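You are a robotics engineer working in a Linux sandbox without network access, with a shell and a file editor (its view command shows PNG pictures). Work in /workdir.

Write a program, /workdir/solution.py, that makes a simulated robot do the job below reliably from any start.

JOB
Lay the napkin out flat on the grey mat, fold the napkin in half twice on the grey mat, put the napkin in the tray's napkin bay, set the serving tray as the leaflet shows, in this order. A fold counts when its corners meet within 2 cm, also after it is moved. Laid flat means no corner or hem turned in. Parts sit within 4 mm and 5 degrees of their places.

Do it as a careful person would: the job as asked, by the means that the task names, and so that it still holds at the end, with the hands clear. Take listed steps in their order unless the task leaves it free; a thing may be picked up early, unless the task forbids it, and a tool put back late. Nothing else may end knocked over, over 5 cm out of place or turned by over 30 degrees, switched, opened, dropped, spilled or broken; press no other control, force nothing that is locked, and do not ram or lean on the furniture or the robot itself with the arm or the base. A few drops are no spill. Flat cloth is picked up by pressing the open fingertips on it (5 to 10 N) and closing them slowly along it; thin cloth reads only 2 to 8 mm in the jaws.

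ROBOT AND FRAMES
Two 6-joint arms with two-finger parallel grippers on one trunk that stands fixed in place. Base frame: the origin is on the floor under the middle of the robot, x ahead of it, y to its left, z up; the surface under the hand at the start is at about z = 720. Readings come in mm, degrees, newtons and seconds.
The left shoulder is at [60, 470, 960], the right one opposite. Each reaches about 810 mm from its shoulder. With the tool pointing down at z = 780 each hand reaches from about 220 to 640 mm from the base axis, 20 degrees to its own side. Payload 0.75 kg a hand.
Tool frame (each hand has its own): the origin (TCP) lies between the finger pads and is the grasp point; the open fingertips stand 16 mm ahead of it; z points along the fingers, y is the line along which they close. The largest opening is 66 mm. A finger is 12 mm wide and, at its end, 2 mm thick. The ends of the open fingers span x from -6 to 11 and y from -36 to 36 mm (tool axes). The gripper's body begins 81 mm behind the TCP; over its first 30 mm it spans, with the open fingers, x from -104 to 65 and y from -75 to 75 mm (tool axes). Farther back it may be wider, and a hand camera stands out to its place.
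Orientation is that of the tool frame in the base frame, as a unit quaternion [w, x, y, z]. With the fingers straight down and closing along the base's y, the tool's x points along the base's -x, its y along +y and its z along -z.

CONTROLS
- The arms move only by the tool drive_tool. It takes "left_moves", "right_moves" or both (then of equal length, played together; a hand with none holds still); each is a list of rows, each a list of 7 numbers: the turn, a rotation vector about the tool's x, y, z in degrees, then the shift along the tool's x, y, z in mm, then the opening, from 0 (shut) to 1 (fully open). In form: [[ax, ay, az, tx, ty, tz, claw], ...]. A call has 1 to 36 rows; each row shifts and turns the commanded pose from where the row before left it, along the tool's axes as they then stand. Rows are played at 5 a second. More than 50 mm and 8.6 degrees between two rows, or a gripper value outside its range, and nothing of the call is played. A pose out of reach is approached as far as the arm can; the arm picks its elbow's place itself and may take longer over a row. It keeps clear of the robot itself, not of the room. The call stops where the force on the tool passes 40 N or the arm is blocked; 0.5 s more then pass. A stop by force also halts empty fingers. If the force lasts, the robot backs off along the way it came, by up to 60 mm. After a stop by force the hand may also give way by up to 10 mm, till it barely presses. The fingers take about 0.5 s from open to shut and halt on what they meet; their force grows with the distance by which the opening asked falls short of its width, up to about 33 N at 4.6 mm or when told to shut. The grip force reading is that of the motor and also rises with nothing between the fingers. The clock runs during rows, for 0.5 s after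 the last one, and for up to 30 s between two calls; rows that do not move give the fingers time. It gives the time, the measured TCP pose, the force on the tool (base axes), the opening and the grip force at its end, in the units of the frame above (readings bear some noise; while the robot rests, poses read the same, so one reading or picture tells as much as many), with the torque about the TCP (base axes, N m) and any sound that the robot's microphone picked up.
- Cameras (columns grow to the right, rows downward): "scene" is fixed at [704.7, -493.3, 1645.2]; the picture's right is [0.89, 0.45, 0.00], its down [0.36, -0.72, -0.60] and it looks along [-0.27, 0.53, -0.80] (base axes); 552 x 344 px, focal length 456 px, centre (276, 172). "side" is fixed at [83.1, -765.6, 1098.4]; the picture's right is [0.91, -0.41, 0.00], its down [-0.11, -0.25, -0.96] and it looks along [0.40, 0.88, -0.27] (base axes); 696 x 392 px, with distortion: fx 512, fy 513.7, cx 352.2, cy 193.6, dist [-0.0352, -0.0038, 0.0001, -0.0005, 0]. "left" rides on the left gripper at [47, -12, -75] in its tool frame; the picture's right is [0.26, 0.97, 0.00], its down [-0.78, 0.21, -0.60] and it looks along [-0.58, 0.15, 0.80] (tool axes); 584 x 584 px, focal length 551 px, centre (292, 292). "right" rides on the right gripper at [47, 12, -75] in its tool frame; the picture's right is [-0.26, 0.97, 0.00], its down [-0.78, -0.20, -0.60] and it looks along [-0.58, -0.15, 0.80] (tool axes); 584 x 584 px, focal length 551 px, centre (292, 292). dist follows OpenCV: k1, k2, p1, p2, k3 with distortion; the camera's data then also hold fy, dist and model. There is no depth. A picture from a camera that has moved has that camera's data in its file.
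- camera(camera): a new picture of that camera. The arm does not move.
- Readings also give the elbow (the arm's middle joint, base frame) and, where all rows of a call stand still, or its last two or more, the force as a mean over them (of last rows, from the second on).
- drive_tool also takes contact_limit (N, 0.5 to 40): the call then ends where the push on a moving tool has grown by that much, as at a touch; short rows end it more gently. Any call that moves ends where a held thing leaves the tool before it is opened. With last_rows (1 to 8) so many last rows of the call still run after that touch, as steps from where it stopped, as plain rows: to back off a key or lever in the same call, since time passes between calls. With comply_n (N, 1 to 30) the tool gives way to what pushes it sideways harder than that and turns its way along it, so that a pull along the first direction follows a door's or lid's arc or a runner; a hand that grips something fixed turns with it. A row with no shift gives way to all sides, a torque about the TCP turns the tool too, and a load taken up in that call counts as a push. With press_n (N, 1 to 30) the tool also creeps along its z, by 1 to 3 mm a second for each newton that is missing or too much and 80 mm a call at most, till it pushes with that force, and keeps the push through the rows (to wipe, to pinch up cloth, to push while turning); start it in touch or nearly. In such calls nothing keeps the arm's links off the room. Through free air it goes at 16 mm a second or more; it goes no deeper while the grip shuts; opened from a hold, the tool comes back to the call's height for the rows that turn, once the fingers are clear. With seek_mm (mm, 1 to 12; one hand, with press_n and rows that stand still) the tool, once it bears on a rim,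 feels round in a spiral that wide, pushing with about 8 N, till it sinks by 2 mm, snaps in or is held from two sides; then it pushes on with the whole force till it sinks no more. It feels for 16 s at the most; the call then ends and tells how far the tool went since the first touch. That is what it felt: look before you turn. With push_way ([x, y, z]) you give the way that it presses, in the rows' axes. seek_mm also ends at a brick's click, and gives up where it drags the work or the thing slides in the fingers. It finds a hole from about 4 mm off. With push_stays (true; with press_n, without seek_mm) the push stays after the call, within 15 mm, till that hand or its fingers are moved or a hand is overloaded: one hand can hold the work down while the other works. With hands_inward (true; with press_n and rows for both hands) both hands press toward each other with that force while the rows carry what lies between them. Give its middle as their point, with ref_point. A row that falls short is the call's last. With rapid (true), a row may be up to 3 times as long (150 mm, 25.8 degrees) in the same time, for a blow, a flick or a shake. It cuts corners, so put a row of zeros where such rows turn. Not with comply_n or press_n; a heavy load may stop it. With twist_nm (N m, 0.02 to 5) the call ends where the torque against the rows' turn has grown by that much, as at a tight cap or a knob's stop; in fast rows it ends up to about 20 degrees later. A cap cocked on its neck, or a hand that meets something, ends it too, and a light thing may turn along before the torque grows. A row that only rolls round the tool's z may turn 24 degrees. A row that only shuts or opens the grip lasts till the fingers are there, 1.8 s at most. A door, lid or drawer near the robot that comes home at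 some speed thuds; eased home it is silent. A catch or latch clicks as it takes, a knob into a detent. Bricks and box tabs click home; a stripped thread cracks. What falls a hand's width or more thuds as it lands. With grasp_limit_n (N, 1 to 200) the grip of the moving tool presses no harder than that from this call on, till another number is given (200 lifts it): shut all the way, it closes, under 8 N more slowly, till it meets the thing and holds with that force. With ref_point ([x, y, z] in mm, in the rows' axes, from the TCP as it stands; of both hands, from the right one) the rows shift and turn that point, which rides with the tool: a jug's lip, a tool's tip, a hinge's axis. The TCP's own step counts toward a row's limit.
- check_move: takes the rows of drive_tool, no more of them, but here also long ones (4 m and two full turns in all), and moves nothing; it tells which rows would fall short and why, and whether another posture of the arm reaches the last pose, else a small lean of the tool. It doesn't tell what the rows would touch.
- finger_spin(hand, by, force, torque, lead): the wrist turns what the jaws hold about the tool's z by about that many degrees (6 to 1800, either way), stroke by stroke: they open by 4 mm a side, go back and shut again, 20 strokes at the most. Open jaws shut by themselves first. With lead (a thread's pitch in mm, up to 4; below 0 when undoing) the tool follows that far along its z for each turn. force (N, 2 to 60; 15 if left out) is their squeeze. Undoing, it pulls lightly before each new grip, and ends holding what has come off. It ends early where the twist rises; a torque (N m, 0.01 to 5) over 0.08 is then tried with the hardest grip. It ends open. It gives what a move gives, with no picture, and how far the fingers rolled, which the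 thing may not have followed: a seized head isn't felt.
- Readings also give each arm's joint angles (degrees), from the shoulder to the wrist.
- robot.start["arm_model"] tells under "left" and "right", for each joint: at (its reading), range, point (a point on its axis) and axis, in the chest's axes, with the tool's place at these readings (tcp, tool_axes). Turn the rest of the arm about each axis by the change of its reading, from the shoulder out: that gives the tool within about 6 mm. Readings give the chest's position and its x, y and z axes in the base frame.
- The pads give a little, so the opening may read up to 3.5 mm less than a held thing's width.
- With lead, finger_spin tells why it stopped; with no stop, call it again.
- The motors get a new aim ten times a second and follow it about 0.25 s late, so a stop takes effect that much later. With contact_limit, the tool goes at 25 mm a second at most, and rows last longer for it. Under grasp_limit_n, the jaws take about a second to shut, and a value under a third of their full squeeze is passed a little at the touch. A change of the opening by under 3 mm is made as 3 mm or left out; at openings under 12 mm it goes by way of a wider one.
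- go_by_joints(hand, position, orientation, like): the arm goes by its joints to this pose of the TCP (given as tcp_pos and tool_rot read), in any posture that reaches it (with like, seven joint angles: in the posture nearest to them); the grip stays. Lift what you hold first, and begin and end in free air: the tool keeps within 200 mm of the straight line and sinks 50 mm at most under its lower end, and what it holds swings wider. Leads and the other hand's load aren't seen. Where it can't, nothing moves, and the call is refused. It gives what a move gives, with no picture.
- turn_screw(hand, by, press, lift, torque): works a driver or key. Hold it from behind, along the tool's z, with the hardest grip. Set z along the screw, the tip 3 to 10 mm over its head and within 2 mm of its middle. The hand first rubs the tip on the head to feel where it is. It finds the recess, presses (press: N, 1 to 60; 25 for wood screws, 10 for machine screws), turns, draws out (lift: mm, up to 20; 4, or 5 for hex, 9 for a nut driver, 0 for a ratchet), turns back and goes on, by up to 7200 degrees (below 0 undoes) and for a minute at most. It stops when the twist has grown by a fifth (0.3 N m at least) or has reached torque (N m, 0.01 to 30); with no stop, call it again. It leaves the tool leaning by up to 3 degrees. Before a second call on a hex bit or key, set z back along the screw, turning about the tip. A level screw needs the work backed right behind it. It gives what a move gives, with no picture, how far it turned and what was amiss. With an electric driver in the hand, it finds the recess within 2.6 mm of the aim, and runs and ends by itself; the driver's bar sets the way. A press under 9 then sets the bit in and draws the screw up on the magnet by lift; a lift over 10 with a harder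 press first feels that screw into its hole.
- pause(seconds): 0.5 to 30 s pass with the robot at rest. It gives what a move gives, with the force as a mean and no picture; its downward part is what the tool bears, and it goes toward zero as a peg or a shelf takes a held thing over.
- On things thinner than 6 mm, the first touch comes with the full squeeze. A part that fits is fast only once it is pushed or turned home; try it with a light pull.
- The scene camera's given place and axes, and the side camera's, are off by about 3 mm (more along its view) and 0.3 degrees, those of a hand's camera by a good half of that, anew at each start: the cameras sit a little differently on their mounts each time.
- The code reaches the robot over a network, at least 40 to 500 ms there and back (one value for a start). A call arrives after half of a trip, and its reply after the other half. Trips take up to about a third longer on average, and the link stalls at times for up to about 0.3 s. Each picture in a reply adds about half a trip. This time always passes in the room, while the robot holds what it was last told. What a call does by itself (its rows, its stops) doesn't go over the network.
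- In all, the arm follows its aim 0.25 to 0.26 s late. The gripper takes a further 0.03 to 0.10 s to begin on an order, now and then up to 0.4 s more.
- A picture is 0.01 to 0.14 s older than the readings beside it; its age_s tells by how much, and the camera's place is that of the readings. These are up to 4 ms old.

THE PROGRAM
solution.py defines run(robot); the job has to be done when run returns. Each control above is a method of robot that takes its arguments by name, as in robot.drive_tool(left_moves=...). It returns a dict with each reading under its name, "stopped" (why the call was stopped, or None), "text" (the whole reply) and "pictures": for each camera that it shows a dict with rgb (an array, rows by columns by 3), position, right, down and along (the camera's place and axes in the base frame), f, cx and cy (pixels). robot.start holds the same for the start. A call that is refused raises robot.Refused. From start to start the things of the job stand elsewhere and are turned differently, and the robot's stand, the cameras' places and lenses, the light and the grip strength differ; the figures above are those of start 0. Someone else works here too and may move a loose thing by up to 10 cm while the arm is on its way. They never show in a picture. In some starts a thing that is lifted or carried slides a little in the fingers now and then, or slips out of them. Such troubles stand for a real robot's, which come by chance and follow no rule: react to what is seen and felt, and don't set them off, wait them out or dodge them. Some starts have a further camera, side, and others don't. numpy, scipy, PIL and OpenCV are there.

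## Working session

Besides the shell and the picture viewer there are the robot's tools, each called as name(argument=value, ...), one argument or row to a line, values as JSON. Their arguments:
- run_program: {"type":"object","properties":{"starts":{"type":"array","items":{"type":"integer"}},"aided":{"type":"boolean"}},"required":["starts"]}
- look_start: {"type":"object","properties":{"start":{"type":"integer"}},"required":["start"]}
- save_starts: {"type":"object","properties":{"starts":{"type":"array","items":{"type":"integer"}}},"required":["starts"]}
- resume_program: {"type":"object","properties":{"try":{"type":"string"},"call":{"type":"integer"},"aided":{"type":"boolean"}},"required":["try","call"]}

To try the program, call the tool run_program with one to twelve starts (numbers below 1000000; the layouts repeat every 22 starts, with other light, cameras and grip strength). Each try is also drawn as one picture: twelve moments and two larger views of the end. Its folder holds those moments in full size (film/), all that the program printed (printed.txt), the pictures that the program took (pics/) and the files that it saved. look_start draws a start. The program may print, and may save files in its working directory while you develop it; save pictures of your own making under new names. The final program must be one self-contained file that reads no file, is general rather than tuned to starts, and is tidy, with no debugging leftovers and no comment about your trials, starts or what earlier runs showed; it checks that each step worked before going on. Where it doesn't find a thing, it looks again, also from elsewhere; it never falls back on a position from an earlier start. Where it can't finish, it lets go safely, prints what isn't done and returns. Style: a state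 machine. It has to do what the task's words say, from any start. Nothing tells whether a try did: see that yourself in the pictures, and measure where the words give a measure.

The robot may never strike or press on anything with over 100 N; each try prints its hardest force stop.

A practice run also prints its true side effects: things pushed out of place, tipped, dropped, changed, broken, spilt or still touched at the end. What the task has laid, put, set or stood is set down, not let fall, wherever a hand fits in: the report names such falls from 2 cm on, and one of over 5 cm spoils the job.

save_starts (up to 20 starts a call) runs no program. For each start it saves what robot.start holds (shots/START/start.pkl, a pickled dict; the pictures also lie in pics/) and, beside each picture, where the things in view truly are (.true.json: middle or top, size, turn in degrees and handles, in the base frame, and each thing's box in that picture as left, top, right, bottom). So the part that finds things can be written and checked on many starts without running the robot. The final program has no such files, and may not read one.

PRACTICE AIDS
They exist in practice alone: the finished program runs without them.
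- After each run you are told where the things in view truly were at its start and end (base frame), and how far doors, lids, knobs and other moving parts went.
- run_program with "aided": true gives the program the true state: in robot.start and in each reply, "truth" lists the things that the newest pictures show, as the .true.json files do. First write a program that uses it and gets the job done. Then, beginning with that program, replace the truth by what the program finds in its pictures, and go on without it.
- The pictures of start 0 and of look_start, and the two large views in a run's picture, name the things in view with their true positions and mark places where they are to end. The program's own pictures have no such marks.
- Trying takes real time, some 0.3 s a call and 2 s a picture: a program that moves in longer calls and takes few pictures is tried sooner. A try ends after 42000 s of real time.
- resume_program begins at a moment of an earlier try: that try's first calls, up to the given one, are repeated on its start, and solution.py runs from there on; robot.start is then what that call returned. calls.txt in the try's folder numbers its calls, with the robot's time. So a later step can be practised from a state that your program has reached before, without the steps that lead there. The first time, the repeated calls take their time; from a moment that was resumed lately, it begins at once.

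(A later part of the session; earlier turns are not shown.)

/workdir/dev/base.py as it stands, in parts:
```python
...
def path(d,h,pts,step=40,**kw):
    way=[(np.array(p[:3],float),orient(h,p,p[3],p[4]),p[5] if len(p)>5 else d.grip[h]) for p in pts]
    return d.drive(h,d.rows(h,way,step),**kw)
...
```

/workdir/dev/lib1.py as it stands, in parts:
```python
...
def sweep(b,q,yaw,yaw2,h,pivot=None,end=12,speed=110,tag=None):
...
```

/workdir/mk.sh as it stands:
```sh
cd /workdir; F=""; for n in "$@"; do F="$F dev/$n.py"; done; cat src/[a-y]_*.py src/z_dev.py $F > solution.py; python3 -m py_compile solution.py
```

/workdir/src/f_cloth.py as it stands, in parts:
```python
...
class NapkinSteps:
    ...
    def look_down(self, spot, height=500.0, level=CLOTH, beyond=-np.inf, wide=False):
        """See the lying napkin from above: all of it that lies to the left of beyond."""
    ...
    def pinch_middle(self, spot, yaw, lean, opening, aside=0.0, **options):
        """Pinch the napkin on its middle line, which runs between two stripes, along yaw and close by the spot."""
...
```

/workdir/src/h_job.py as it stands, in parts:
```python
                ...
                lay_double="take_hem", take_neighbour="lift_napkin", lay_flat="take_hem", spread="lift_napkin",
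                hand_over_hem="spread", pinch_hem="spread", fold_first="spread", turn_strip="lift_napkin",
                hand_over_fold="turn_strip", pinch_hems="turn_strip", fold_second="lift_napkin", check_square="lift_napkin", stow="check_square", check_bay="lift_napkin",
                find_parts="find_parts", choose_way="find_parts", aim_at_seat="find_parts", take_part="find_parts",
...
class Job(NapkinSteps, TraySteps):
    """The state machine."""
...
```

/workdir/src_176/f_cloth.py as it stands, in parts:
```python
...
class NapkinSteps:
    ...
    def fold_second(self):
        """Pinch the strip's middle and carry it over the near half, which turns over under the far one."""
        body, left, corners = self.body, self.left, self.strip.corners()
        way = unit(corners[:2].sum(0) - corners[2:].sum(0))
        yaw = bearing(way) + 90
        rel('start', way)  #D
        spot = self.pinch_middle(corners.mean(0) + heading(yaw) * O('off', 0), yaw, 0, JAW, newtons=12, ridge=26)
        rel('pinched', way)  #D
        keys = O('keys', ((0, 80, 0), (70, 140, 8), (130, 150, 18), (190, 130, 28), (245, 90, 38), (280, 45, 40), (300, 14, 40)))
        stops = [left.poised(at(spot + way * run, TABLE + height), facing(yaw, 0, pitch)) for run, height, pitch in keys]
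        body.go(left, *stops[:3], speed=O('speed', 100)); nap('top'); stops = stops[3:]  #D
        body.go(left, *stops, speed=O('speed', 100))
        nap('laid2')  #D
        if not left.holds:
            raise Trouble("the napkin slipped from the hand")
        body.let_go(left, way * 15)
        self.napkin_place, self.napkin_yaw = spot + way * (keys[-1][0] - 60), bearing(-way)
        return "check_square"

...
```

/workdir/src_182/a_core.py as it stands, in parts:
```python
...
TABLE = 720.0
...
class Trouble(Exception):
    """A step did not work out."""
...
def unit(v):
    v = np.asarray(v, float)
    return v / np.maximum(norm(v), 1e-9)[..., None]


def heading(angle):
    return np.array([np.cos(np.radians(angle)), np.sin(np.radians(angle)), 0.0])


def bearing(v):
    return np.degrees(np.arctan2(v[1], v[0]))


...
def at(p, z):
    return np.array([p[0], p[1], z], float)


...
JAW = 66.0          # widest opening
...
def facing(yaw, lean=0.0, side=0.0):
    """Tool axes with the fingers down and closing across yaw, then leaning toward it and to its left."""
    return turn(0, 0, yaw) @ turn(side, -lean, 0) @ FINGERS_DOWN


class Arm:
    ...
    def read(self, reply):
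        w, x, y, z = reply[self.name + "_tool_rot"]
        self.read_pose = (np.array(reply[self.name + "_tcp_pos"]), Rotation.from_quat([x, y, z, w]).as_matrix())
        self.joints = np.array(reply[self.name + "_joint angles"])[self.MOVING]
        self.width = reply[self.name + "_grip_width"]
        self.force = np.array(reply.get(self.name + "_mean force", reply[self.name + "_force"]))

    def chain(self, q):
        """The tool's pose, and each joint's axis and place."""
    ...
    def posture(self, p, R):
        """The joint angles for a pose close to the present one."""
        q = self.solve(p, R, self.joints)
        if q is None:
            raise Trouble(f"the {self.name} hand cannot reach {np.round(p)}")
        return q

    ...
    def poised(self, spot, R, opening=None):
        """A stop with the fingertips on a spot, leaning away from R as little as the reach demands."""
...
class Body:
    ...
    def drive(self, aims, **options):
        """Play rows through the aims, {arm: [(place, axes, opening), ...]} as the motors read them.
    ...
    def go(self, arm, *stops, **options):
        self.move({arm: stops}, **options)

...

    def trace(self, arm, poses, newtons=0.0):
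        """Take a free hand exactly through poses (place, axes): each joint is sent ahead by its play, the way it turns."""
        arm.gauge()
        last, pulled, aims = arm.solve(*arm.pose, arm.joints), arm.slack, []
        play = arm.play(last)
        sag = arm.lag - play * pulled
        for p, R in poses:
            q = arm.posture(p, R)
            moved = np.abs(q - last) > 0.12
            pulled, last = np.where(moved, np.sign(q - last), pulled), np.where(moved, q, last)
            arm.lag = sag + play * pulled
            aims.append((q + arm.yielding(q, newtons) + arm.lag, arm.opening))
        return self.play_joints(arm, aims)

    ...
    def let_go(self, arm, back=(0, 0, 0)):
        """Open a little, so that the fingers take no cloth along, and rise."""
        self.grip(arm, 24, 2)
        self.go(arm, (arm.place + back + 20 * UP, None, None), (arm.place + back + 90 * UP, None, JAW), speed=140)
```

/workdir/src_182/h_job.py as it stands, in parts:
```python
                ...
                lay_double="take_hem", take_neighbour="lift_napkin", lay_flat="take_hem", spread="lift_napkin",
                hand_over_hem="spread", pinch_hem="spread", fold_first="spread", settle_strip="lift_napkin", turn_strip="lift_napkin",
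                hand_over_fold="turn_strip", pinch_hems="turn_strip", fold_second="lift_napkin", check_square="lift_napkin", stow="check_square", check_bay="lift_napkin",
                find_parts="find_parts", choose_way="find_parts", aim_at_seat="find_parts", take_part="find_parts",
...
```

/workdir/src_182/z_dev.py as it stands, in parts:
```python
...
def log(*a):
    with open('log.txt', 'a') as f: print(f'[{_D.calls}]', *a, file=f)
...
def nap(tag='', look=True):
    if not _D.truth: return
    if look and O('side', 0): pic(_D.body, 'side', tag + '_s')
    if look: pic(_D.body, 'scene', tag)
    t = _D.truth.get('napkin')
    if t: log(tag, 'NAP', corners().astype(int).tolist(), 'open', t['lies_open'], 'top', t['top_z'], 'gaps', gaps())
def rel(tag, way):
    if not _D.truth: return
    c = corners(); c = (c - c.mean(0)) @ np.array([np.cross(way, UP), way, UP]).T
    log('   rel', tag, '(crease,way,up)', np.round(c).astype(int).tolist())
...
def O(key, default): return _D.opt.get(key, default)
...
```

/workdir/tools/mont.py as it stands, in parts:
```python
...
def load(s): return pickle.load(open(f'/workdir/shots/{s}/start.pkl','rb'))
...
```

```bash
cd /workdir; diff src_171/f_cloth.py src/f_cloth.py | head -220; cat tools/q.py; cat tools/row.py; cat tools/lg.sh; python3 -c "
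import json;d=json.load(open('shots/0/pics/000_scene.true.json')) if __import__('os').path.exists('shots/0/pics/000_scene.true.json') else None
print(d if d is None else [t for t in (d if isinstance(d,list) else d.get('things',[])) if t.get('name')=='napkin'])"; ls shots/0 shots/0/pics
```

```text
7a8,12
> def on_table(z):
>     """Complex numbers as places on the table."""
>     return np.stack([z.real, z.imag, np.full(z.shape, TABLE)], -1)
> 
> 
241a247,253
>     def free_spot(self, yaw, size, least=0.0):
>         """The handiest middle, from that y on, for a napkin of that size and yaw to lie clear on the mat."""
>         outline = Frame((0, 0), yaw, size).outline * [1, 1, 0]
>         middles = np.array([self.mat.place(x, y) for x in range(-140, 100, 6) for y in range(-140, 140, 6)])
>         middles = middles[(middles[:, 0] + outline[:, 0].min() > 235) & (middles[:, 1] > least)]
>         return middles[np.argmax(np.minimum(self.clearance(middles[:, None] + outline), 28) - middles[:, :2] @ [0.06, 0.03])]
> 
245,249c257
<         outline = Frame((0, 0), 0.6 * frame.yaw, size).outline * [1, 1, 0]
<         middles = np.array([self.mat.place(x, y) for x in range(-140, 100, 6) for y in range(-140, 140, 6)])
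<         middles = middles[middles[:, 0] + outline[:, 0].min() > 235]
<         scores = np.minimum(self.clearance(middles[:, None] + outline), 28) - middles[:, :2] @ [0.06, 0.03]
<         self.pull(napkin, middles[scores.argmax()] - frame.middle, np.clip(-1.3 * frame.yaw, -25, 25))
---
>         self.pull(napkin, self.free_spot(0.6 * frame.yaw, size) - frame.middle, np.clip(-1.3 * frame.yaw, -25, 25))
275c283
<     def pinch_middle(self, spot, yaw, lean, opening, **options):
---
>     def pinch_middle(self, spot, yaw, lean, opening, aside=0.0, **options):
281,283c289,291
<         line = stripe_border(body.view(left), spot + UP, heading(yaw + 90)) - UP
<         log('   line off', round((line - spot) @ heading(yaw + 90), 1))  #D
<         body.pinch(left, line + heading(yaw + 90) * O('bias', 0), R, opening, within=O('within', 1.5), **options)
---
>         line = stripe_border(body.view(left), spot + UP - heading(yaw + 90) * aside, heading(yaw + 90)) - UP
>         log('   line off', round((line - spot) @ heading(yaw + 90), 1), 'aside', round(aside, 1))  #D
>         body.pinch(left, line + heading(yaw + 90) * aside, R, opening, within=1.5, **options)
287,298c295,302
<     def hand_over_hem(self):
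<         """Pinch the middle of the right hem and give it, doubled, to the right hand."""
<         body, left, right, corners = self.body, self.left, self.right, self.flat.corners()
<         hem = corners[:2].mean(0)
<         crease = self.crease = unit(corners[2:].mean(0) - hem)
<         yaw = bearing(crease)
<         spot = self.pinch_middle(hem + crease * 14, yaw - 180, 15, 40)
<         meeting = next(p for p in spot - np.outer(range(4, 500, 2), crease) if norm((p - right.shoulder)[:2]) < 766)
<         raised, R = at(meeting, TABLE + 215), left.pose[1]
<         grip, level, _ = right.pointing(raised - 22 * UP, yaw, 76)
<         body.go_both([left.poised(at(spot, TABLE + 108), R), left.poised(at(spot, TABLE + 215), R),
<                       left.poised(raised, facing(yaw - 180, 35))],
---
>     def hand_over(self, spot, height, radius, lean, below, before):
>         """Lift the pinched edge, bring it that close to the right shoulder and take it there beside the left fingers."""
>         body, left, right, crease = self.body, self.left, self.right, self.crease
>         meeting = next(p for p in spot - np.outer(range(4, 500, 2), crease) if norm((p - right.shoulder)[:2]) < radius)
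>         raised, R = at(meeting, TABLE + height), left.pose[1]
>         grip, level, _ = right.pointing(raised - below * UP - before * crease, bearing(crease), lean)
>         body.go_both([left.poised(at(spot, TABLE + height / 2), R), left.poised(at(spot, TABLE + height), R),
>                       left.poised(raised, facing(bearing(-crease), 35))],
302c306
<         self.close_on(right, left.tips - 20 * UP - level[:, 2] * 3, level, level[:, 2] * 85)
---
>         self.close_on(right, left.tips - below * UP - before * crease, level, level[:, 2] * 85)
304a309,316
> 
>     def hand_over_hem(self):
>         """Pinch the middle of the right hem and give it, doubled, to the right hand."""
>         corners = self.flat.corners()
>         hem = corners[:2].mean(0)
>         self.crease = unit(corners[2:].mean(0) - hem)
>         spot = self.pinch_middle(hem + self.crease * 14, bearing(self.crease) - 180, 15, 40)
>         self.hand_over(spot, height=215, radius=766, lean=76, below=20, before=3)
306a319,352
>     def far_hem(self, length, slack):
>         """The middle of the hem that lies that far from the right hand, and the way out across it."""
>         grip = at(self.right.tips, CLOTH)
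>         for _ in range(4):
>             napkin = self.look_down(grip + self.crease * length * 0.7, beyond=grip[1] + length * 0.6)
>             corners = [napkin.corner(bearing(self.crease) + angle) for angle in (-40, 40)]
>             hem, spot = corners[0][0] - corners[1][0], (corners[0][0] + corners[1][0]) / 2
>             self.crease = unit(np.cross(UP, hem))
>             log('   corners', corners[0][0], corners[1][0], round(norm(hem)))  #D
>             if norm(hem) > NAPKIN - slack:
>                 edge = napkin.outline[np.abs((napkin.outline - spot) @ unit(hem)) < 18]
>                 return spot + self.crease * np.percentile((edge - spot) @ self.crease, 85), self.crease
>             self.draw_out(corners, grip)
>         raise Trouble("the left hem does not lie open")
> 
>     def draw_out(self, corners, grip):
>         """Swing the corner that has more room round the grip, away from the other one, until their hem is taut."""
>         options = []
>         for (corner, hems, _), (other, *_), sense in zip(corners, corners[::-1], (-1, 1)):
>             spot = corner + hems.sum(0) * 26
>             for angle in range(4, 50, 2):
>                 moved, goal = (grip + turn(0, 0, sense * angle) @ (p - grip) for p in (corner, spot))
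>                 room = min(-self.tray.margin(spot) - 22, -self.tray.margin(goal) - 22, goal[0] - 245)
>                 if room < 0 or norm(moved - other) > NAPKIN + 12:
>                     break
>                 askew = abs(bearing(moved + other - 2 * grip) - 82)
>                 options.append((angle - 1.2 * askew, spot, goal, sense * angle))
>         if not options:
>             raise Trouble("the left hem cannot be drawn out")
>         _, spot, goal, angle = max(options, key=lambda option: option[0])
>         log('   draw out', spot, goal, angle)  #D
>         self.body.slide(self.left, spot, goal, self.left.handy(goal, self.tray.yaw + 90) - angle / 2, angle)
>         self.crease = turn(0, 0, angle / 2) @ self.crease
> 
309,318c355,356
<         right = self.right
<         napkin = self.look_down(right.tips + self.crease * 250, beyond=right.tips[1] + 220)
<         far, near = (napkin.corner(bearing(self.crease) + angle)[0] for angle in (-40, 40))
<         along, spot = unit(far - near), (far + near) / 2
<         crease = np.cross(UP, along)
<         log('   corners', far, near, round(norm(far - near)))  #D
<         if abs(norm(far - near) - NAPKIN) > 80:
<             raise Trouble("the left hem does not lie open")
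<         hem = napkin.outline[np.abs((napkin.outline - spot) @ along) < 18]
<         self.pinch_middle(spot + crease * (np.percentile((hem - spot) @ crease, 85) - 16), bearing(crease), 0, 40)
---
>         spot, out = self.far_hem(NAPKIN, slack=40)
>         self.pinch_middle(spot - out * 16, bearing(out), 0, 40)
321c359
<     def fold_first(self):
---
>     def fold(self, length, span, rise, pitch):
325c363
<         way, span, rise = unit(near - far), NAPKIN - 51, O('rise1', 10)
---
>         way = unit(near - far)
340c378
<         nap('hang'); log('   span', round(norm(left.tips - right.tips)), round(span), left.force, right.force, left.width, right.width)  #D
---
>         hangs(self); log('   span', round(norm(left.tips - right.tips)), round(span), left.force, right.force, left.width, right.width)  #D
349c387
<         body.go(left, left.poised(at(left.tips + way * 20, TABLE + 16), left.pose[1]), speed=80)
---
>         body.go(left, left.poised(at(left.tips + way * 20, TABLE + 16), turn(crease * pitch) @ left.pose[1]), speed=80)
351,352c389,393
<         self.napkin_place, self.napkin_yaw = near + crease * NAPKIN / 2 - way * NAPKIN / 4, bearing(-way)
<         return "settle_strip"
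---
>         self.napkin_place, self.napkin_yaw = near + crease * length / 2 - way * NAPKIN / 4, bearing(-way)
> 
>     def fold_first(self):
>         self.fold(NAPKIN, span=NAPKIN - 55, rise=10, pitch=0)
>         return "turn_strip"
363,371c404,405
<     def settle_strip(self):
<         """Slide the folded strip wholly onto the mat."""
<         for _ in range(3):
<             napkin = self.look_at_folded((NAPKIN / 2, NAPKIN))
<             if self.clearance(napkin.outline) > 6:
<                 nap('strip', False)  #D
<                 return "turn_strip"
<             self.centre_on_mat(napkin, napkin.frame.size + [80, 0])
<         raise Trouble("the folded strip does not lie on the mat")
---
>     def draws(self, middles, axes):
>         """All ways to draw strips along by an end. Places and x axes are complex numbers here.
373,388c407,426
<     def swing(self, frame, angle, goal):
<         """Turn the folded napkin by drawing one end round: that end which brings it nearest to the goal."""
<         options = []
<         for side in range(4):
<             out, reach = heading(frame.yaw + 90 * side), frame.size[side % 2] / 2 - 34
<             spot, lever = frame.middle + out * reach, reach + frame.size @ frame.size / 12 / reach
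<             for ahead in (0.3, 0.6, 1.0) if frame.size[side % 2] > 0.8 * frame.size.max() else ():
<                 pivot = spot - lever * (out - np.sign(angle) * ahead * np.cross(UP, out))
<                 end, middle = (pivot + turn(0, 0, angle) @ (p - pivot) for p in (spot, frame.middle))
<                 outline = Frame(middle, frame.yaw + angle, frame.size).outline
<                 worst = min(self.clearance(outline), 10) + sum(min(p[0] - 270, 640 - norm((p - self.left.shoulder)[:2]), 0) for p in (spot, end))
<                 options.append((norm(middle - goal) - 6 * worst - 30 * ahead, spot, end, middle))
<         _, spot, end, self.napkin_place = min(options, key=lambda option: option[0])
<         log('   swing', round(angle), spot, end, 'to', self.napkin_place)  #D
<         self.body.slide(self.left, spot, end, self.left.azimuth((spot + end) / 2), angle)
<         self.napkin_yaw = frame.yaw + angle
---
>         Gives the spots to press, their goals, the angles turned, the new middles and axes, and what is amiss.
>         """
>         ends = [x + 1j * y for x in (34 - NAPKIN / 4, 0) for y in (34 - NAPKIN / 2, NAPKIN / 2 - 34)]
>         end, angle, way = (grid.ravel() for grid in np.meshgrid(ends, np.radians(range(-16, 57, 8)), range(0, 280, 30)))
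>         out, reach = axes[..., None] * end / abs(end), abs(end)
>         lever, spots = reach + NAPKIN ** 2 / 9.6 / reach, middles[..., None] + out * reach
>         way = way + lever * abs(angle) * np.where(end.real * end.imag * angle > 0, 1.1, 0.3)
>         goals = spots + out * (lever * (np.exp(1j * angle) - 1) + way * np.exp(0.5j * angle))
>         middles, axes = goals - out * np.exp(1j * angle) * reach, axes[..., None] * np.exp(1j * angle)
>         outline = on_table(middles[..., None] + axes[..., None] * np.add.outer((-0.25, 0.25), np.linspace(-0.5j, 0.5j, 5)).ravel() * NAPKIN)
>         tips = on_table(np.stack([spots, goals], -1))
>         room = np.min([-self.tray.margin(tips) - 45, tips[..., 0] - 255, 640 - norm((tips - self.left.shoulder)[..., :2])], (0, -1))
>         clear = np.minimum(self.mat.margin(outline) + 20 + 60 * (outline[..., 0] < 300), -self.tray.margin(outline) - 14).min(-1)
>         return spots, goals, np.degrees(angle), middles, axes, -np.minimum(room, 0) - np.minimum(clear, 0), self.clearance(outline)
> 
>     def unhandiness(self, middles, axes):
>         """How far strips lie from offering the middle of their fold to the right arm."""
>         folds = on_table(middles - axes * NAPKIN / 4)
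>         return (np.maximum(norm((folds - self.right.shoulder)[..., :2]) - 740, 0) + 0.2 * folds[..., 0]
>                 + 4 * np.maximum(np.abs(np.angle(axes, deg=True) - 80) - 6, 0))
391,403c429,446
<         """Turn and slide the strip until it points at the tray, with room to be folded toward it."""
<         goal = np.array([max(self.mat.corners[:, 0].min() + 150, 420), self.clear_edge() + O('room', 335), TABLE])
<         for _ in range(6):
<             napkin = self.look_at_folded((NAPKIN / 2, NAPKIN))
<             frame = napkin.frame
<             log('   yaw', round(frame.yaw), 'goal', goal)  #D
<             if abs(frame.yaw) > 12:
<                 self.swing(frame, -frame.yaw, goal)
<             elif np.any(np.abs(frame.own(goal)) > (45, 20)):
<                 self.pull(napkin, goal - frame.middle)
<             else:
<                 self.strip = napkin
<                 return "fold_second"
---
>         """Slide the strip wholly onto the mat, and turn it until its fold faces the right arm."""
>         on_mat = False
>         for count in range(7):
>             napkin = self.strip = self.look_at_folded((NAPKIN / 2, NAPKIN))
>             pose = np.array(complex(*napkin.frame.middle[:2])), np.exp(1j * np.radians(napkin.frame.yaw))
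>             on_mat = on_mat or self.clearance(napkin.outline) > 2
>             spots, goals, angles, *poses, amiss, clearance = self.draws(*pose)
>             *_, middles, axes, amiss_next, _ = self.draws(*poses)
>             effort = 25 + 6 * count
>             costs = effort + 6 * amiss + 6 * np.maximum(16 - clearance, 0) * (not on_mat) + np.minimum(
>                 self.unhandiness(*poses), effort + (6 * amiss_next + self.unhandiness(middles, axes)).min(-1))
"""q.py BEGIN "[(run,start,state,k,{opts}),...]" {all} : write plan.json and list the resume calls"""
import sys,glob,json,os,shutil
Q=[]
for r,s,st,k,*o in eval(sys.argv[2]):
    f=sorted(glob.glob(f'/workdir/runs/{r:03d}_start{s}/s[0-9]*_{st}.pkl'))[k]; Q.append(dict(start=s,state=f,**({'begin':sys.argv[1]} if sys.argv[1]!='-' else {}),**(o[0] if o else {})))
    print(f'{r:03d}_start{s}',int(os.path.basename(f)[1:5]))
json.dump(dict(all=eval(sys.argv[3]) if len(sys.argv)>3 else {'troubles':0},queue=Q),open('/workdir/plan.json','w')); shutil.rmtree('/workdir/var'); os.mkdir('/workdir/var')
"""row.py "runs" start "items" "(centre)" "(box)" [N]: one row a run; item = tag[:k] (fixed camera crop), tag! (hand picture) or @state[:k] (top mosaic)"""
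import sys,subprocess;sys.path.insert(0,'/workdir/tools')
from geo import *
runs,start,items,C,box=sys.argv[1:6];N=int(sys.argv[6]) if len(sys.argv)>6 else 250;rows=[];S=lib();C=np.array(eval(C),float)
for r in runs.split():
    rid=r if ':' in r else f'{r}:{start}';P=pics(rid);ims=[]
    for it in items.split():
        tag,k=(it+':0').split(':')[:2];k=int(k);im=np.zeros((N,N,3),np.uint8)
        if tag[0]=='@':
            if subprocess.run(['python3','/workdir/tools/st.py',str([(rid,tag[1:],k)]),str(N),box,'1'],capture_output=True).returncode==0:
                im=cv2.resize(cv2.imread('/workdir/view/m.png')[:,:,::-1].copy(),(N,N))
            ims.append(im);continue
        Q=[p for p in P if p['tag']==tag]
        if k<len(Q):
            p=Q[k]
            if p['cam'] in('left','right'): im=cv2.resize(p['rgb'][::-1,::-1].copy(),(N,N),interpolation=cv2.INTER_AREA)
            else:
                v=mkview(S,p);c=v.project(C);s=N/(420*v.focal[0]/np.linalg.norm(C-v.eye))
                im=cv2.warpAffine(p['rgb'],np.array([[s,0,N/2-s*c[0]],[0,s,N/2-s*c[1]]]),(N,N),flags=cv2.INTER_CUBIC);n=tr(p,'napkin')
                for j,q in enumerate(v.project(np.array(n['own_corners'])) if n else []):
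                    q=((q-c)*s+N/2).astype(int);cv2.circle(im,tuple(map(int,q)),3,(0,255,255),1);cv2.putText(im,str(j),(int(q[0])+4,int(q[1])),0,0.45,(0,255,255),1)
        cv2.putText(im,f"{rid} {tag} {k}",(3,N-6),0,0.45,(255,255,0),1);ims.append(im)
    rows.append(np.hstack(ims))
cv2.imwrite('/workdir/view/m.png',np.vstack(rows)[:,:,::-1])
# lg.sh RUN START FROM TO
awk -v a=$3 -v b=$4 '{n=substr($1,2)+0; if(n>=a&&n<=b)print}' /workdir/runs/$1_start$2/log.txt | grep -v -E "${5:-found|== }" | sed 's/  */ /g; s/\[ /[/g' | cut -c1-170
[{'name': 'napkin', 'centre': [333.0, 119.0, 747.0], 'corners': [[364.0, 22.0, 734.0], [442.0, 194.0, 727.0], [267.0, 235.0, 727.0], [263.0, 62.0, 727.0]], 'top_z': 803.0, 'own_corners': [[267.0, 235.0, 727.0], [263.0, 62.0, 727.0], [325.0, 111.0, 797.0], [442.0, 194.0, 727.0]], 'lies_open': 0.21, 'box': [222, 123, 308, 193]}]
shots/0:
pics
start.pkl

shots/0/pics:
000_left.json
000_left.png
000_left.true.json
000_right.json
000_right.png
000_right.true.json
000_scene.json
000_scene.png
000_scene.true.json
000_side.json
000_side.png
000_side.true.json
```

```bash
cd /workdir; sed -n 446,502p src/f_cloth.py; grep -n "def stow" -A32 src_130/f_cloth.py | head -60; sh tools/lg.sh 188 19 190 300 | grep -E "rel|pinch|NAP" | cut -c1-200
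```

```text
            self.napkin_place, self.napkin_yaw = on_table(poses[0][best]), napkin.frame.yaw + angles[best]
        raise Trouble("the strip cannot be turned")

    def hand_over_fold(self):
        """Pinch the middle of the first fold and give it to the right hand."""
        corners = self.strip.corners()
        middle = corners[[0, 3]].mean(0)
        self.crease = unit(corners[1:3].mean(0) - middle)
        rel('start', np.cross(UP, self.crease))  #D
        spot = self.pinch_middle(middle + self.crease * O('c_in', 28), bearing(self.crease) - 180, 15, 40)
        self.hand_over(spot, height=O('c_h', 95), radius=756, lean=66, below=12, before=14)
        return "pinch_hems"

    def pinch_hems(self):
        """Pinch both hems of the strip in their middle."""
        spot, out = self.far_hem(NAPKIN / 2, slack=12)
        self.pinch_middle(spot - out * O('h_in', 24), bearing(out), 0, JAW, newtons=12, ridge=26)
        return "fold_second"

    def fold_second(self):
        log('   apart', norm(self.left.tips - self.right.tips))  #D
        self.fold(NAPKIN / 2, span=O('span2', 128), rise=O('rise2', -6), pitch=35)
        return "check_square"

    def check_square(self):
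        napkin = self.square = self.look_at_folded((NAPKIN / 2, NAPKIN / 2))
        nap('square', False); rel('end', -heading(self.napkin_yaw))  #D
        return "stow"

    def stow(self):
        """Take the folded napkin by its fold and draw it over the tray's rim into the bay, as far as the hand reaches."""
        body, frame, bay = self.body, self.square.frame, self.bay
        spot = frame.place(16 - frame.size[0] / 2, 0, CLOTH)
        arm, aside = self.left, bay.own(frame.middle)[0]
        if bay.margin(spot) > 0:
            arm, spot = self.nearest_arm(bay.place(0, -80)), at(spot, BAY_FLOOR + 1)
        body.go(body.other(arm), self.rest(body.other(arm)), speed=230)
        body.pinch(arm, spot, arm.standing(spot, frame.yaw - 90), 56, 2, within=4)
        nap('pinched3')  #D
        keys = np.array([(0.2, 135, 75), (-0.4, 55, 75), (-0.4, -30, 50), (0, -86, 22)]) * [aside, 1, 1]
        way = [bay.place(x, y, TABLE + height) for a, b in zip(keys, keys[1:]) for x, y, height in np.linspace(a, b, 4)[1:]]
        way = [p for p in way[:-1] if bay.own(p)[1] < bay.own(spot)[1]] + way[-1:]
        way = [p for p in way if norm((p - arm.shoulder)[:2]) < 675]
        way = [at(spot, TABLE + 50), *way[:-1], at(way[-1], TABLE + 22)]
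        body.go(arm, *[arm.poised(p, facing(bay.yaw)) for p in way], speed=70)
        nap('in')  #D
        body.let_go(arm)
        self.napkin_place, self.napkin_yaw = way[-1] + heading(bay.yaw + 90) * 85, bay.yaw + 90
        return "check_bay"

    def check_bay(self):
        napkin = self.square = self.look_down(self.napkin_place, 400, BAY_FLOOR + 4)
        napkin.align(self.napkin_yaw)
        nap('stowed', False); rel('bay', -heading(self.napkin_yaw)); log('   bay margin', self.bay.margin(napkin.outline).min(), self.bay.own(napkin.frame.middle))  #D
        if self.bay.margin(napkin.outline).min() < 0:
            return "stow"
        return "find_parts"
392:    def stow(self):
393-        """Take the folded napkin by its fold and draw it over the tray's rim into the bay."""
394-        body, left, frame, bay = self.body, self.left, self.square.frame, self.bay
395-        spot = frame.place(0, -frame.size[1] / 2 + O('in3', 16), CLOTH)
396-        body.pinch(left, spot, left.standing(spot, frame.yaw), O('open3', 56), 2, within=4)
397-        nap('pinched3')  #D
398-        rim = bay.size[1] / 2
399-
400-        def stop(y, height):
401-            return left.poised(bay.place(0, y, TABLE + height), facing(bay.yaw))
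402-
403-        body.go(left, left.poised(at(spot, TABLE + 50), left.pose[1]), stop(rim + 10, O('h3', 75)), stop(rim - 70, O('h3', 75)), speed=70)
404-        nap('over')  #D
405-        body.go(left, stop(-30, 50), stop(-rim + 42, 20), speed=70)
406-        nap('in')  #D
407-        body.let_go(left)
408-        self.look_down(bay.middle, 400, BAY_FLOOR + 4)
409-        nap('stowed', False)  #D
410-        return None
[203] ridge NAP [[540, 805, 724], [540, 796, 721], [536, 455, 721], [541, 466, 727]] open 0.46 top 741.0 gaps [9, 341, 13, 339, 350, 330]
[205] pinch w 8.2 F jam
[206] pinch w 8.6 F rocked
[207] pinch w 8.6 F jam
[208] pinch w 2.6 F rocked
[209] pinch [451.2 638.8 720.5] tips [1.2 2.9 -0.5] w 2.4 F [0.5 1.1 13.9]
[211] pinched NAP [[543, 780, 724], [542, 775, 721], [537, 468, 721], [541, 484, 727]] open 0.41 top 759.0 gaps [5, 307, 17, 296, 312, 291]
[214] top NAP [[532, 366, 726], [526, 364, 729], [529, 360, 721], [533, 361, 721]] open 0.09 top 894.0 gaps [7, 9, 4, 7, 8, 11]
[214] rel top (crease,way,up) [[-2, -3, 2], [4, -1, 5], [1, 3, -3], [-3, 2, -3]]
[217] top NAP [[515, 198, 732], [507, 194, 730], [516, 224, 727], [518, 190, 727]] open 0.08 top 902.0 gaps [9, 31, 34, 9, 26, 12]
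[217] rel top (crease,way,up) [[-1, 4, 3], [7, 7, 1], [-2, -22, -2], [-4, 12, -2]]
[220] top NAP [[508, 378, 721], [512, 340, 721], [519, 258, 735], [524, 277, 745]] open 0.15 top 891.0 gaps [38, 83, 22, 105, 121, 68]
[220] rel top (crease,way,up) [[7, -65, -10], [4, -27, -10], [-3, 55, 4], [-8, 36, 14]]
[223] laid2 NAP [[539, 430, 721], [554, 380, 721], [555, 342, 721], [562, 363, 721]] open 0.25 top 760.0 gaps [52, 38, 22, 70, 89, 18]
[227] seen NAP [[539, 429, 721], [554, 379, 721], [555, 342, 721], [562, 362, 721]] open 0.26 top 755.0 gaps [52, 37, 21, 70, 88, 18]
[227] rel end (crease,way,up) [[-13, 51, 0], [2, 1, 0], [2, -36, 0], [9, -16, 0]]
```

```bash
cd /workdir; mkdir -p src_188; cp src/*.py src_188/; python3 - <<'E'
old=open('src_171/f_cloth.py').read(); cur=open('src/f_cloth.py').read()
new=old[:old.index('    def check_square')]+cur[cur.index('    def check_square'):]
new=new.replace("NAPKIN - 51, O('rise1', 10)","NAPKIN - 55, 10")
a=new.index("        keys = O('keys', ((0, 80, 0)"); b=new.index("        nap('laid2')")
new=new[:a]+'''        keys = O('keys', ((-20, 80, 0), (-50, 146, 0), (60, 142, 0), (170, 132, 0), (230, 108, 20), (290, 60, 36), (330, 14, 40)))
        stops = [left.poised(at(spot + way * run, TABLE + height), facing(yaw, 0, pitch)) for run, height, pitch in keys]
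        for k in O('cuts', ()): body.go(left, *stops[:k], speed=O('speed', 100)); nap('top'); rel('top', way); stops = stops[k:]  #D
        body.go(left, *stops, speed=O('speed', 100))
'''+new[b:]
open('src/f_cloth.py','w').write(new)
h=open('src/h_job.py').read()
h=h.replace('''fold_first="spread", turn_strip="lift_napkin",
                hand_over_fold="turn_strip", pinch_hems="turn_strip", fold_second''','''fold_first="spread", settle_strip="lift_napkin", turn_strip="lift_napkin",
                fold_second''')
open('src/h_job.py','w').write(h)
E
sh mk.sh main; python3 tools/q.py - "[(161,19,'fold_second',0,{'cuts':[2,2]}),(161,19,'fold_second',0,{'keys':((-20,80,0),(-50,136,0),(60,140,0),(190,138,0),(250,112,20),(305,62,36),(345,14,40)),'cuts':[4]})]" "{'troubles':0,'side':1,'until':'stow'}"
```

```text
161_start19 192
161_start19 192
```

resume_program(
  try="161_start19",
  call=192,
  aided=true,
)

```text
start 19: the program ran to its end; ended at 413 s after 32 calls; force stops 0; side effects: none; picture: runs/189_start19/film.png
truly, at the start (base frame, mm): napkin middle [420.0, 146.0, 747.0], its own corners [[342.0, 254.0, 727.0], [356.0, 82.0, 727.0], [413.0, 136.0, 797.0], [521.0, 231.0, 727.0]], 21% lying open; grey mat top [568.0, 520.0, 720.0], turned -90.0 degrees; tray's napkin bay top [410.0, 154.0, 726.0], turned -97.0 degrees; serving tray middle [450.0, 149.0, 730.0], turned -97.0 degrees; oil cruet middle [643.0, -55.0, 767.0], turned 118.0 degrees; yellow stopper middle [480.0, -200.0, 733.0], turned 96.0 degrees; salt pot middle [551.0, -117.0, 743.0], turned -176.0 degrees; blue lid middle [619.0, -153.0, 732.0], turned 159.0 degrees; oregano pot middle [432.0, -135.0, 743.0], turned -17.0 degrees; green lid middle [403.0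, -212.0, 732.0], turned -81.0 degrees; pepper pot middle [362.0, -96.0, 743.0], turned -104.0 degrees; black lid middle [310.0, -164.0, 732.0], turned 85.0 degrees
truly, at the end (base frame, mm): napkin middle [453.0, 364.0, 725.0], its own corners [[541.0, 443.0, 738.0], [539.0, 439.0, 734.0], [536.0, 433.0, 721.0], [541.0, 420.0, 721.0]], 23% lying open; grey mat top [568.0, 520.0, 720.0], turned -90.0 degrees; tray's napkin bay top [411.0, 149.0, 726.0], turned -96.0 degrees; serving tray middle [451.0, 144.0, 730.0], turned -96.0 degrees; oil cruet middle [643.0, -55.0, 767.0], turned 118.0 degrees; yellow stopper middle [480.0, -200.0, 733.0], turned 96.0 degrees; salt pot middle [551.0, -117.0, 743.0], turned -176.0 degrees; blue lid middle [619.0, -153.0, 732.0], turned 159.0 degrees; oregano pot middle [432.0, -135.0, 743.0], turned -17.0 degrees; green lid middle [403.0, -212.0, 732.0], turned -81.0 degrees; pepper pot middle [362.0, -96.0, 743.0], turned -104.0 degrees; black lid middle [310.0, -164.0, 732.0], turned 85.0 degrees; olive oil tin middle [362.0, -375.0, 740.0], turned 0.0 degrees; caper jar middle [493.0, -375.0, 753.0], turned -90.0 degrees; brown carton left wall middle [418.0, -540.0, 728.0], turned to 2.0 degrees (shut 90.0, open 0.0)
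truly, parts that move: brown carton left wall turns from 90 (shut) to 0 (open) degrees: 2 at the start, 2 to 2 on the way, 2 at the end
```

resume_program(
  try="161_start19",
  call=192,
  aided=true,
)

```text
start 19: the program ran to its end; ended at 408 s after 26 calls; force stops 0; side effects: none; picture: runs/190_start19/film.png
truly, at the start (base frame, mm): napkin middle [420.0, 146.0, 747.0], its own corners [[342.0, 254.0, 727.0], [356.0, 82.0, 727.0], [413.0, 136.0, 797.0], [521.0, 231.0, 727.0]], 21% lying open; grey mat top [568.0, 520.0, 720.0], turned -90.0 degrees; tray's napkin bay top [410.0, 154.0, 726.0], turned -97.0 degrees; serving tray middle [450.0, 149.0, 730.0], turned -97.0 degrees; oil cruet middle [643.0, -55.0, 767.0], turned 118.0 degrees; yellow stopper middle [480.0, -200.0, 733.0], turned 96.0 degrees; salt pot middle [551.0, -117.0, 743.0], turned -176.0 degrees; blue lid middle [619.0, -153.0, 732.0], turned 159.0 degrees; oregano pot middle [432.0, -135.0, 743.0], turned -17.0 degrees; green lid middle [403.0, -212.0, 732.0], turned -81.0 degrees; pepper pot middle [362.0, -96.0, 743.0], turned -104.0 degrees; black lid middle [310.0, -164.0, 732.0], turned 85.0 degrees
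truly, at the end (base frame, mm): napkin middle [452.0, 355.0, 728.0], its own corners [[534.0, 449.0, 725.0], [533.0, 442.0, 723.0], [530.0, 457.0, 721.0], [538.0, 433.0, 721.0]], 23% lying open; grey mat top [568.0, 520.0, 720.0], turned -90.0 degrees; tray's napkin bay top [413.0, 148.0, 726.0], turned -97.0 degrees; serving tray middle [453.0, 143.0, 730.0], turned -97.0 degrees; oil cruet middle [643.0, -55.0, 767.0], turned 118.0 degrees; yellow stopper middle [480.0, -200.0, 733.0], turned 96.0 degrees; salt pot middle [551.0, -117.0, 743.0], turned -176.0 degrees; blue lid middle [619.0, -153.0, 732.0], turned 159.0 degrees; oregano pot middle [432.0, -135.0, 743.0], turned -17.0 degrees; green lid middle [403.0, -212.0, 732.0], turned -81.0 degrees; pepper pot middle [362.0, -96.0, 743.0], turned -104.0 degrees; black lid middle [310.0, -164.0, 732.0], turned 85.0 degrees; olive oil tin middle [362.0, -375.0, 740.0], turned 0.0 degrees; caper jar middle [493.0, -375.0, 753.0], turned -90.0 degrees; brown carton left wall middle [418.0, -540.0, 728.0], turned to 2.0 degrees (shut 90.0, open 0.0)
truly, parts that move: brown carton left wall turns from 90 (shut) to 0 (open) degrees: 2 at the start, 2 to 2 on the way, 2 at the end
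```

```bash
cd /workdir; for r in 189 190; do sh tools/lg.sh $r 19 190 300 | grep -E "rel|pinch |top NAP|!!|Error" | cut -c1-160; done; python3 tools/row.py "189 190" 19 "top_s:0 top_s:1 laid2_s top:0 @check_square" "(450,500,790)" "(300,620,230,550)" 300
```

```text
[192] rel start (crease,way,up) [[-3, -192, 2], [-3, -180, -2], [6, 192, -2], [1, 181, 4]]
[205] pinch w 7.4 F jam
[206] pinch w 6.5 F rocked
[207] pinch w 6.7 F jam
[208] pinch w 2.4 F rocked
[209] pinch [451.2 639. 720.5] tips [1.1 4.1 0.5] w 2.4 F [-0.6 0.2 13. ]
[211] rel pinched (crease,way,up) [[-4, -152, 1], [-2, -149, -2], [5, 159, -2], [1, 142, 4]]
[214] top NAP [[541, 714, 721], [536, 698, 721], [535, 603, 721], [538, 621, 725]] open 0.17 top 883.0 gaps [16, 95, 18, 93, 111, 77]
[214] rel top (crease,way,up) [[-4, -55, -1], [1, -39, -1], [3, 56, -1], [0, 38, 3]]
[217] top NAP [[544, 516, 723], [541, 512, 723], [536, 482, 721], [540, 491, 721]] open 0.1 top 879.0 gaps [5, 30, 9, 25, 34, 21]
[217] rel top (crease,way,up) [[-4, -16, 1], [-1, -12, 1], [4, 18, -1], [0, 9, -1]]
[224] rel end (crease,way,up) [[-2, -9, 10], [0, -5, 6], [3, 1, -8], [-1, 14, -8]]
[192] rel start (crease,way,up) [[-3, -192, 2], [-3, -180, -2], [6, 192, -2], [1, 181, 4]]
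[206] pinch [451.2 639. 720.4] tips [-0.4 6.8 -0.2] w 2.4 F [-4.3 -2.6 6.3]
[208] rel pinched (crease,way,up) [[-4, -147, 1], [-4, -139, -2], [6, 152, -2], [3, 134, 4]]
[211] top NAP [[527, 516, 721], [522, 506, 721], [516, 487, 721], [532, 476, 721]] open 0.11 top 895.0 gaps [11, 19, 19, 40, 31, 31]
[211] rel top (crease,way,up) [[-3, -20, 0], [2, -10, 0], [8, 9, 0], [-8, 20, 0]]
[218] rel end (crease,way,up) [[-1, -4, 2], [1, 3, 0], [3, -12, -2], [-3, 13, -2]]
```

View /workdir/view/m.png

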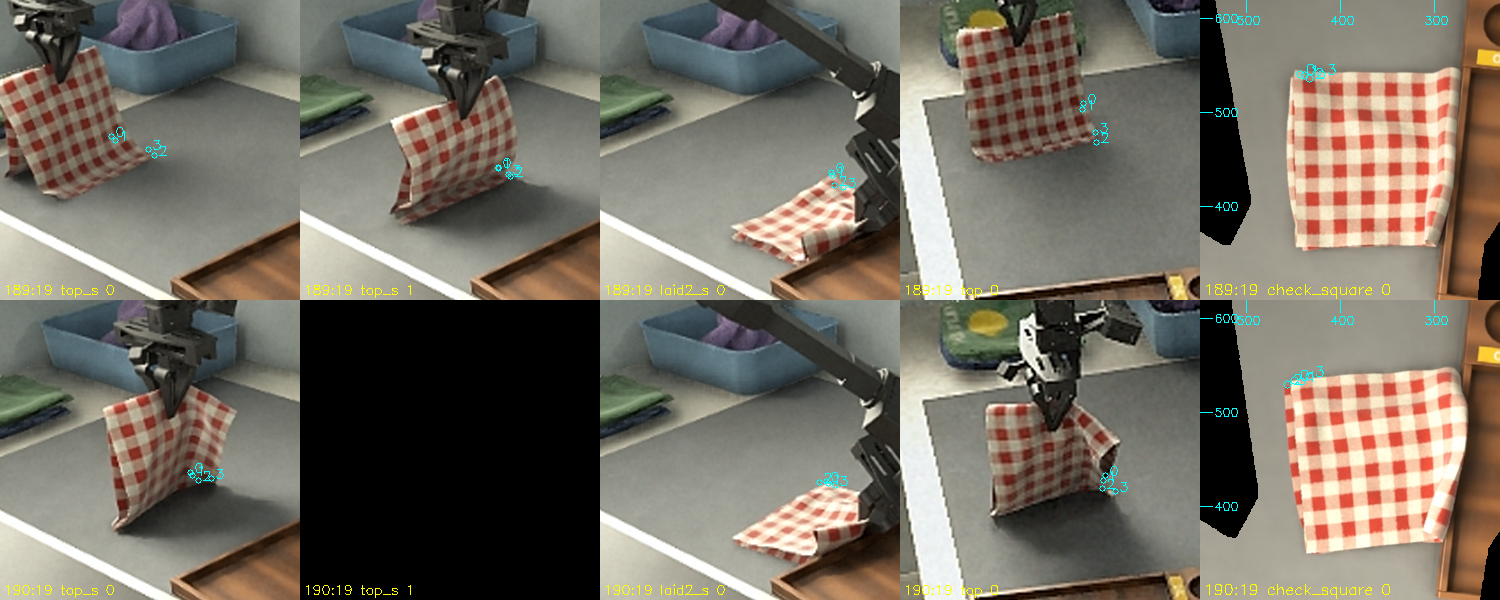

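```bash
cd /workdir; python3 - <<'E'
a=open('src/a_core.py').read()
a=a.replace('''    def trace(self, arm, poses, newtons=0.0):''','''    def sweep(self, arm, stops):
        """Swing the hand briskly through stops, a row to each."""
        aims = [(*arm.chain(arm.posture(p, R) - arm.offsets)[:2], arm.opening) for p, R, _ in stops]
        stopped = self.drive({arm: aims}, rapid=True)
        if stopped:
            raise Trouble(stopped)

    def trace(self, arm, poses, newtons=0.0):''')
open('src/a_core.py','w').write(a)
E
cat > dev/x.py <<'E'
def _r2(self):
    body, left, corners = self.body, self.left, self.strip.corners()
    way = unit(corners[:2].sum(0) - corners[2:].sum(0)); yaw = bearing(way) + 90
    spot = self.pinch_middle(corners.mean(0) + heading(yaw) * O('off', 0), yaw, 0, JAW, newtons=12, ridge=26)
    rel('pinched', way); h = O('h', 135)
    def stops(keys): return [left.poised(at(spot + way * run, TABLE + height), facing(yaw, 0, pitch)) for run, height, pitch in keys]
    body.go(left, *stops(((-25, 80, 0), (-70, h, 0))), speed=100); nap('top'); rel('top', way); log('   tips', left.tips - spot)
    body.sweep(left, stops(O('keys', ((70, h, 0), (190, h - 15, 10), (250, 85, 25))))); nap('top'); rel('top', way)
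    body.go(left, *stops(((285, 45, 38), (305, 14, 40))), speed=100); nap('laid2')
    body.let_go(left, way * 15)
    self.look_down(spot + way * 240, 400, beyond=np.inf); rel('end', way)
    return 'stow'
Job.r2 = _r2
E
sh mk.sh main x; python3 tools/q.py r2 "[(161,19,'fold_second',0,{})]" "{'troubles':0,'side':1,'until':'stow'}"
```

```text
161_start19 192
```

resume_program(
  try="161_start19",
  call=192,
  aided=true,
)

```text
start 19: the program ran to its end; ended at 434 s after 36 calls; force stops 0; side effects: none; picture: runs/191_start19/film.png
truly, at the start (base frame, mm): napkin middle [420.0, 146.0, 747.0], its own corners [[342.0, 254.0, 727.0], [356.0, 82.0, 727.0], [413.0, 136.0, 797.0], [521.0, 231.0, 727.0]], 21% lying open; grey mat top [568.0, 520.0, 720.0], turned -90.0 degrees; tray's napkin bay top [410.0, 154.0, 726.0], turned -97.0 degrees; serving tray middle [450.0, 149.0, 730.0], turned -97.0 degrees; oil cruet middle [643.0, -55.0, 767.0], turned 118.0 degrees; yellow stopper middle [480.0, -200.0, 733.0], turned 96.0 degrees; salt pot middle [551.0, -117.0, 743.0], turned -176.0 degrees; blue lid middle [619.0, -153.0, 732.0], turned 159.0 degrees; oregano pot middle [432.0, -135.0, 743.0], turned -17.0 degrees; green lid middle [403.0, -212.0, 732.0], turned -81.0 degrees; pepper pot middle [362.0, -96.0, 743.0], turned -104.0 degrees; black lid middle [310.0, -164.0, 732.0], turned 85.0 degrees
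truly, at the end (base frame, mm): napkin middle [448.0, 377.0, 725.0], its own corners [[547.0, 442.0, 722.0], [540.0, 441.0, 723.0], [544.0, 472.0, 722.0], [550.0, 441.0, 721.0]], 26% lying open; grey mat top [568.0, 520.0, 720.0], turned -90.0 degrees; tray's napkin bay top [411.0, 150.0, 726.0], turned -96.0 degrees; serving tray middle [451.0, 146.0, 730.0], turned -96.0 degrees; oil cruet middle [643.0, -55.0, 767.0], turned 118.0 degrees; yellow stopper middle [480.0, -200.0, 733.0], turned 96.0 degrees; salt pot middle [551.0, -117.0, 743.0], turned -176.0 degrees; blue lid middle [619.0, -153.0, 732.0], turned 159.0 degrees; oregano pot middle [432.0, -135.0, 743.0], turned -17.0 degrees; green lid middle [403.0, -212.0, 732.0], turned -81.0 degrees; pepper pot middle [362.0, -96.0, 743.0], turned -104.0 degrees; black lid middle [310.0, -164.0, 732.0], turned 85.0 degrees; olive oil tin middle [362.0, -375.0, 740.0], turned 0.0 degrees; caper jar middle [493.0, -375.0, 753.0], turned -90.0 degrees; brown carton left wall middle [418.0, -540.0, 728.0], turned to 2.0 degrees (shut 90.0, open 0.0)
truly, parts that move: brown carton left wall turns from 90 (shut) to 0 (open) degrees: 2 at the start, 2 to 2 on the way, 2 at the end
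```

```bash
cd /workdir; for r in 191; do sh tools/lg.sh $r 19 190 300 | grep -E "rel|pinch |top NAP|!!|Error|tips|STOP" | cut -c1-160; done; python3 tools/row.py "191" 19 "top_s:0 top_s:1 laid2_s top:1 @r2" "(450,500,790)" "(300,620,230,550)" 300; grep -A3 "rapid" runs/191_start19/text.txt | cut -c1-200;  grep -B22 "rapid" runs/191_start19/text.txt | grep time
```

```text
[205] pinch w 7.2 F jam
[206] pinch w 8.6 F rocked
[207] pinch w 8.6 F jam
[208] pinch w 8.2 F rocked
[209] pinch w 7.0 F jam
[210] pinch w 6.0 F rocked
[211] pinch w 6.2 F jam
[212] pinch w 2.4 F rocked
[213] pinch [451.2 639. 720.6] tips [0.2 2.5 -0.5] w 3.4 F [-2.9 -1.2 14.5]
[215] rel pinched (crease,way,up) [[-3, -154, 1], [-2, -148, -2], [5, 159, -2], [1, 142, 4]]
[218] top NAP [[539, 749, 721], [536, 742, 721], [531, 602, 721], [535, 620, 727]] open 0.2 top 873.0 gaps [7, 140, 19, 129, 147, 122]
[218] rel top (crease,way,up) [[-4, -71, -2], [-1, -64, -2], [5, 76, -2], [1, 58, 4]]
[218] tips [-4.6 61.5 116.3]
[221] top NAP [[547, 438, 723], [539, 437, 723], [545, 469, 721], [549, 437, 721]] open 0.17 top 834.0 gaps [8, 32, 32, 3, 31, 10]
[221] rel top (crease,way,up) [[-2, 7, 1], [6, 8, 1], [0, -24, -1], [-4, 8, -1]]
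[228] rel end (crease,way,up) [[-2, 7, 0], [5, 8, 1], [1, -23, 0], [-5, 8, -1]]
--- 219 drive_tool [('left_moves', 3), ('rapid', True)]
time: 423.8
left_tcp_pos: [448.5, 371.3, 820.1]
left_tool_rot: [-0.006, -0.014, 0.981, 0.192]
```

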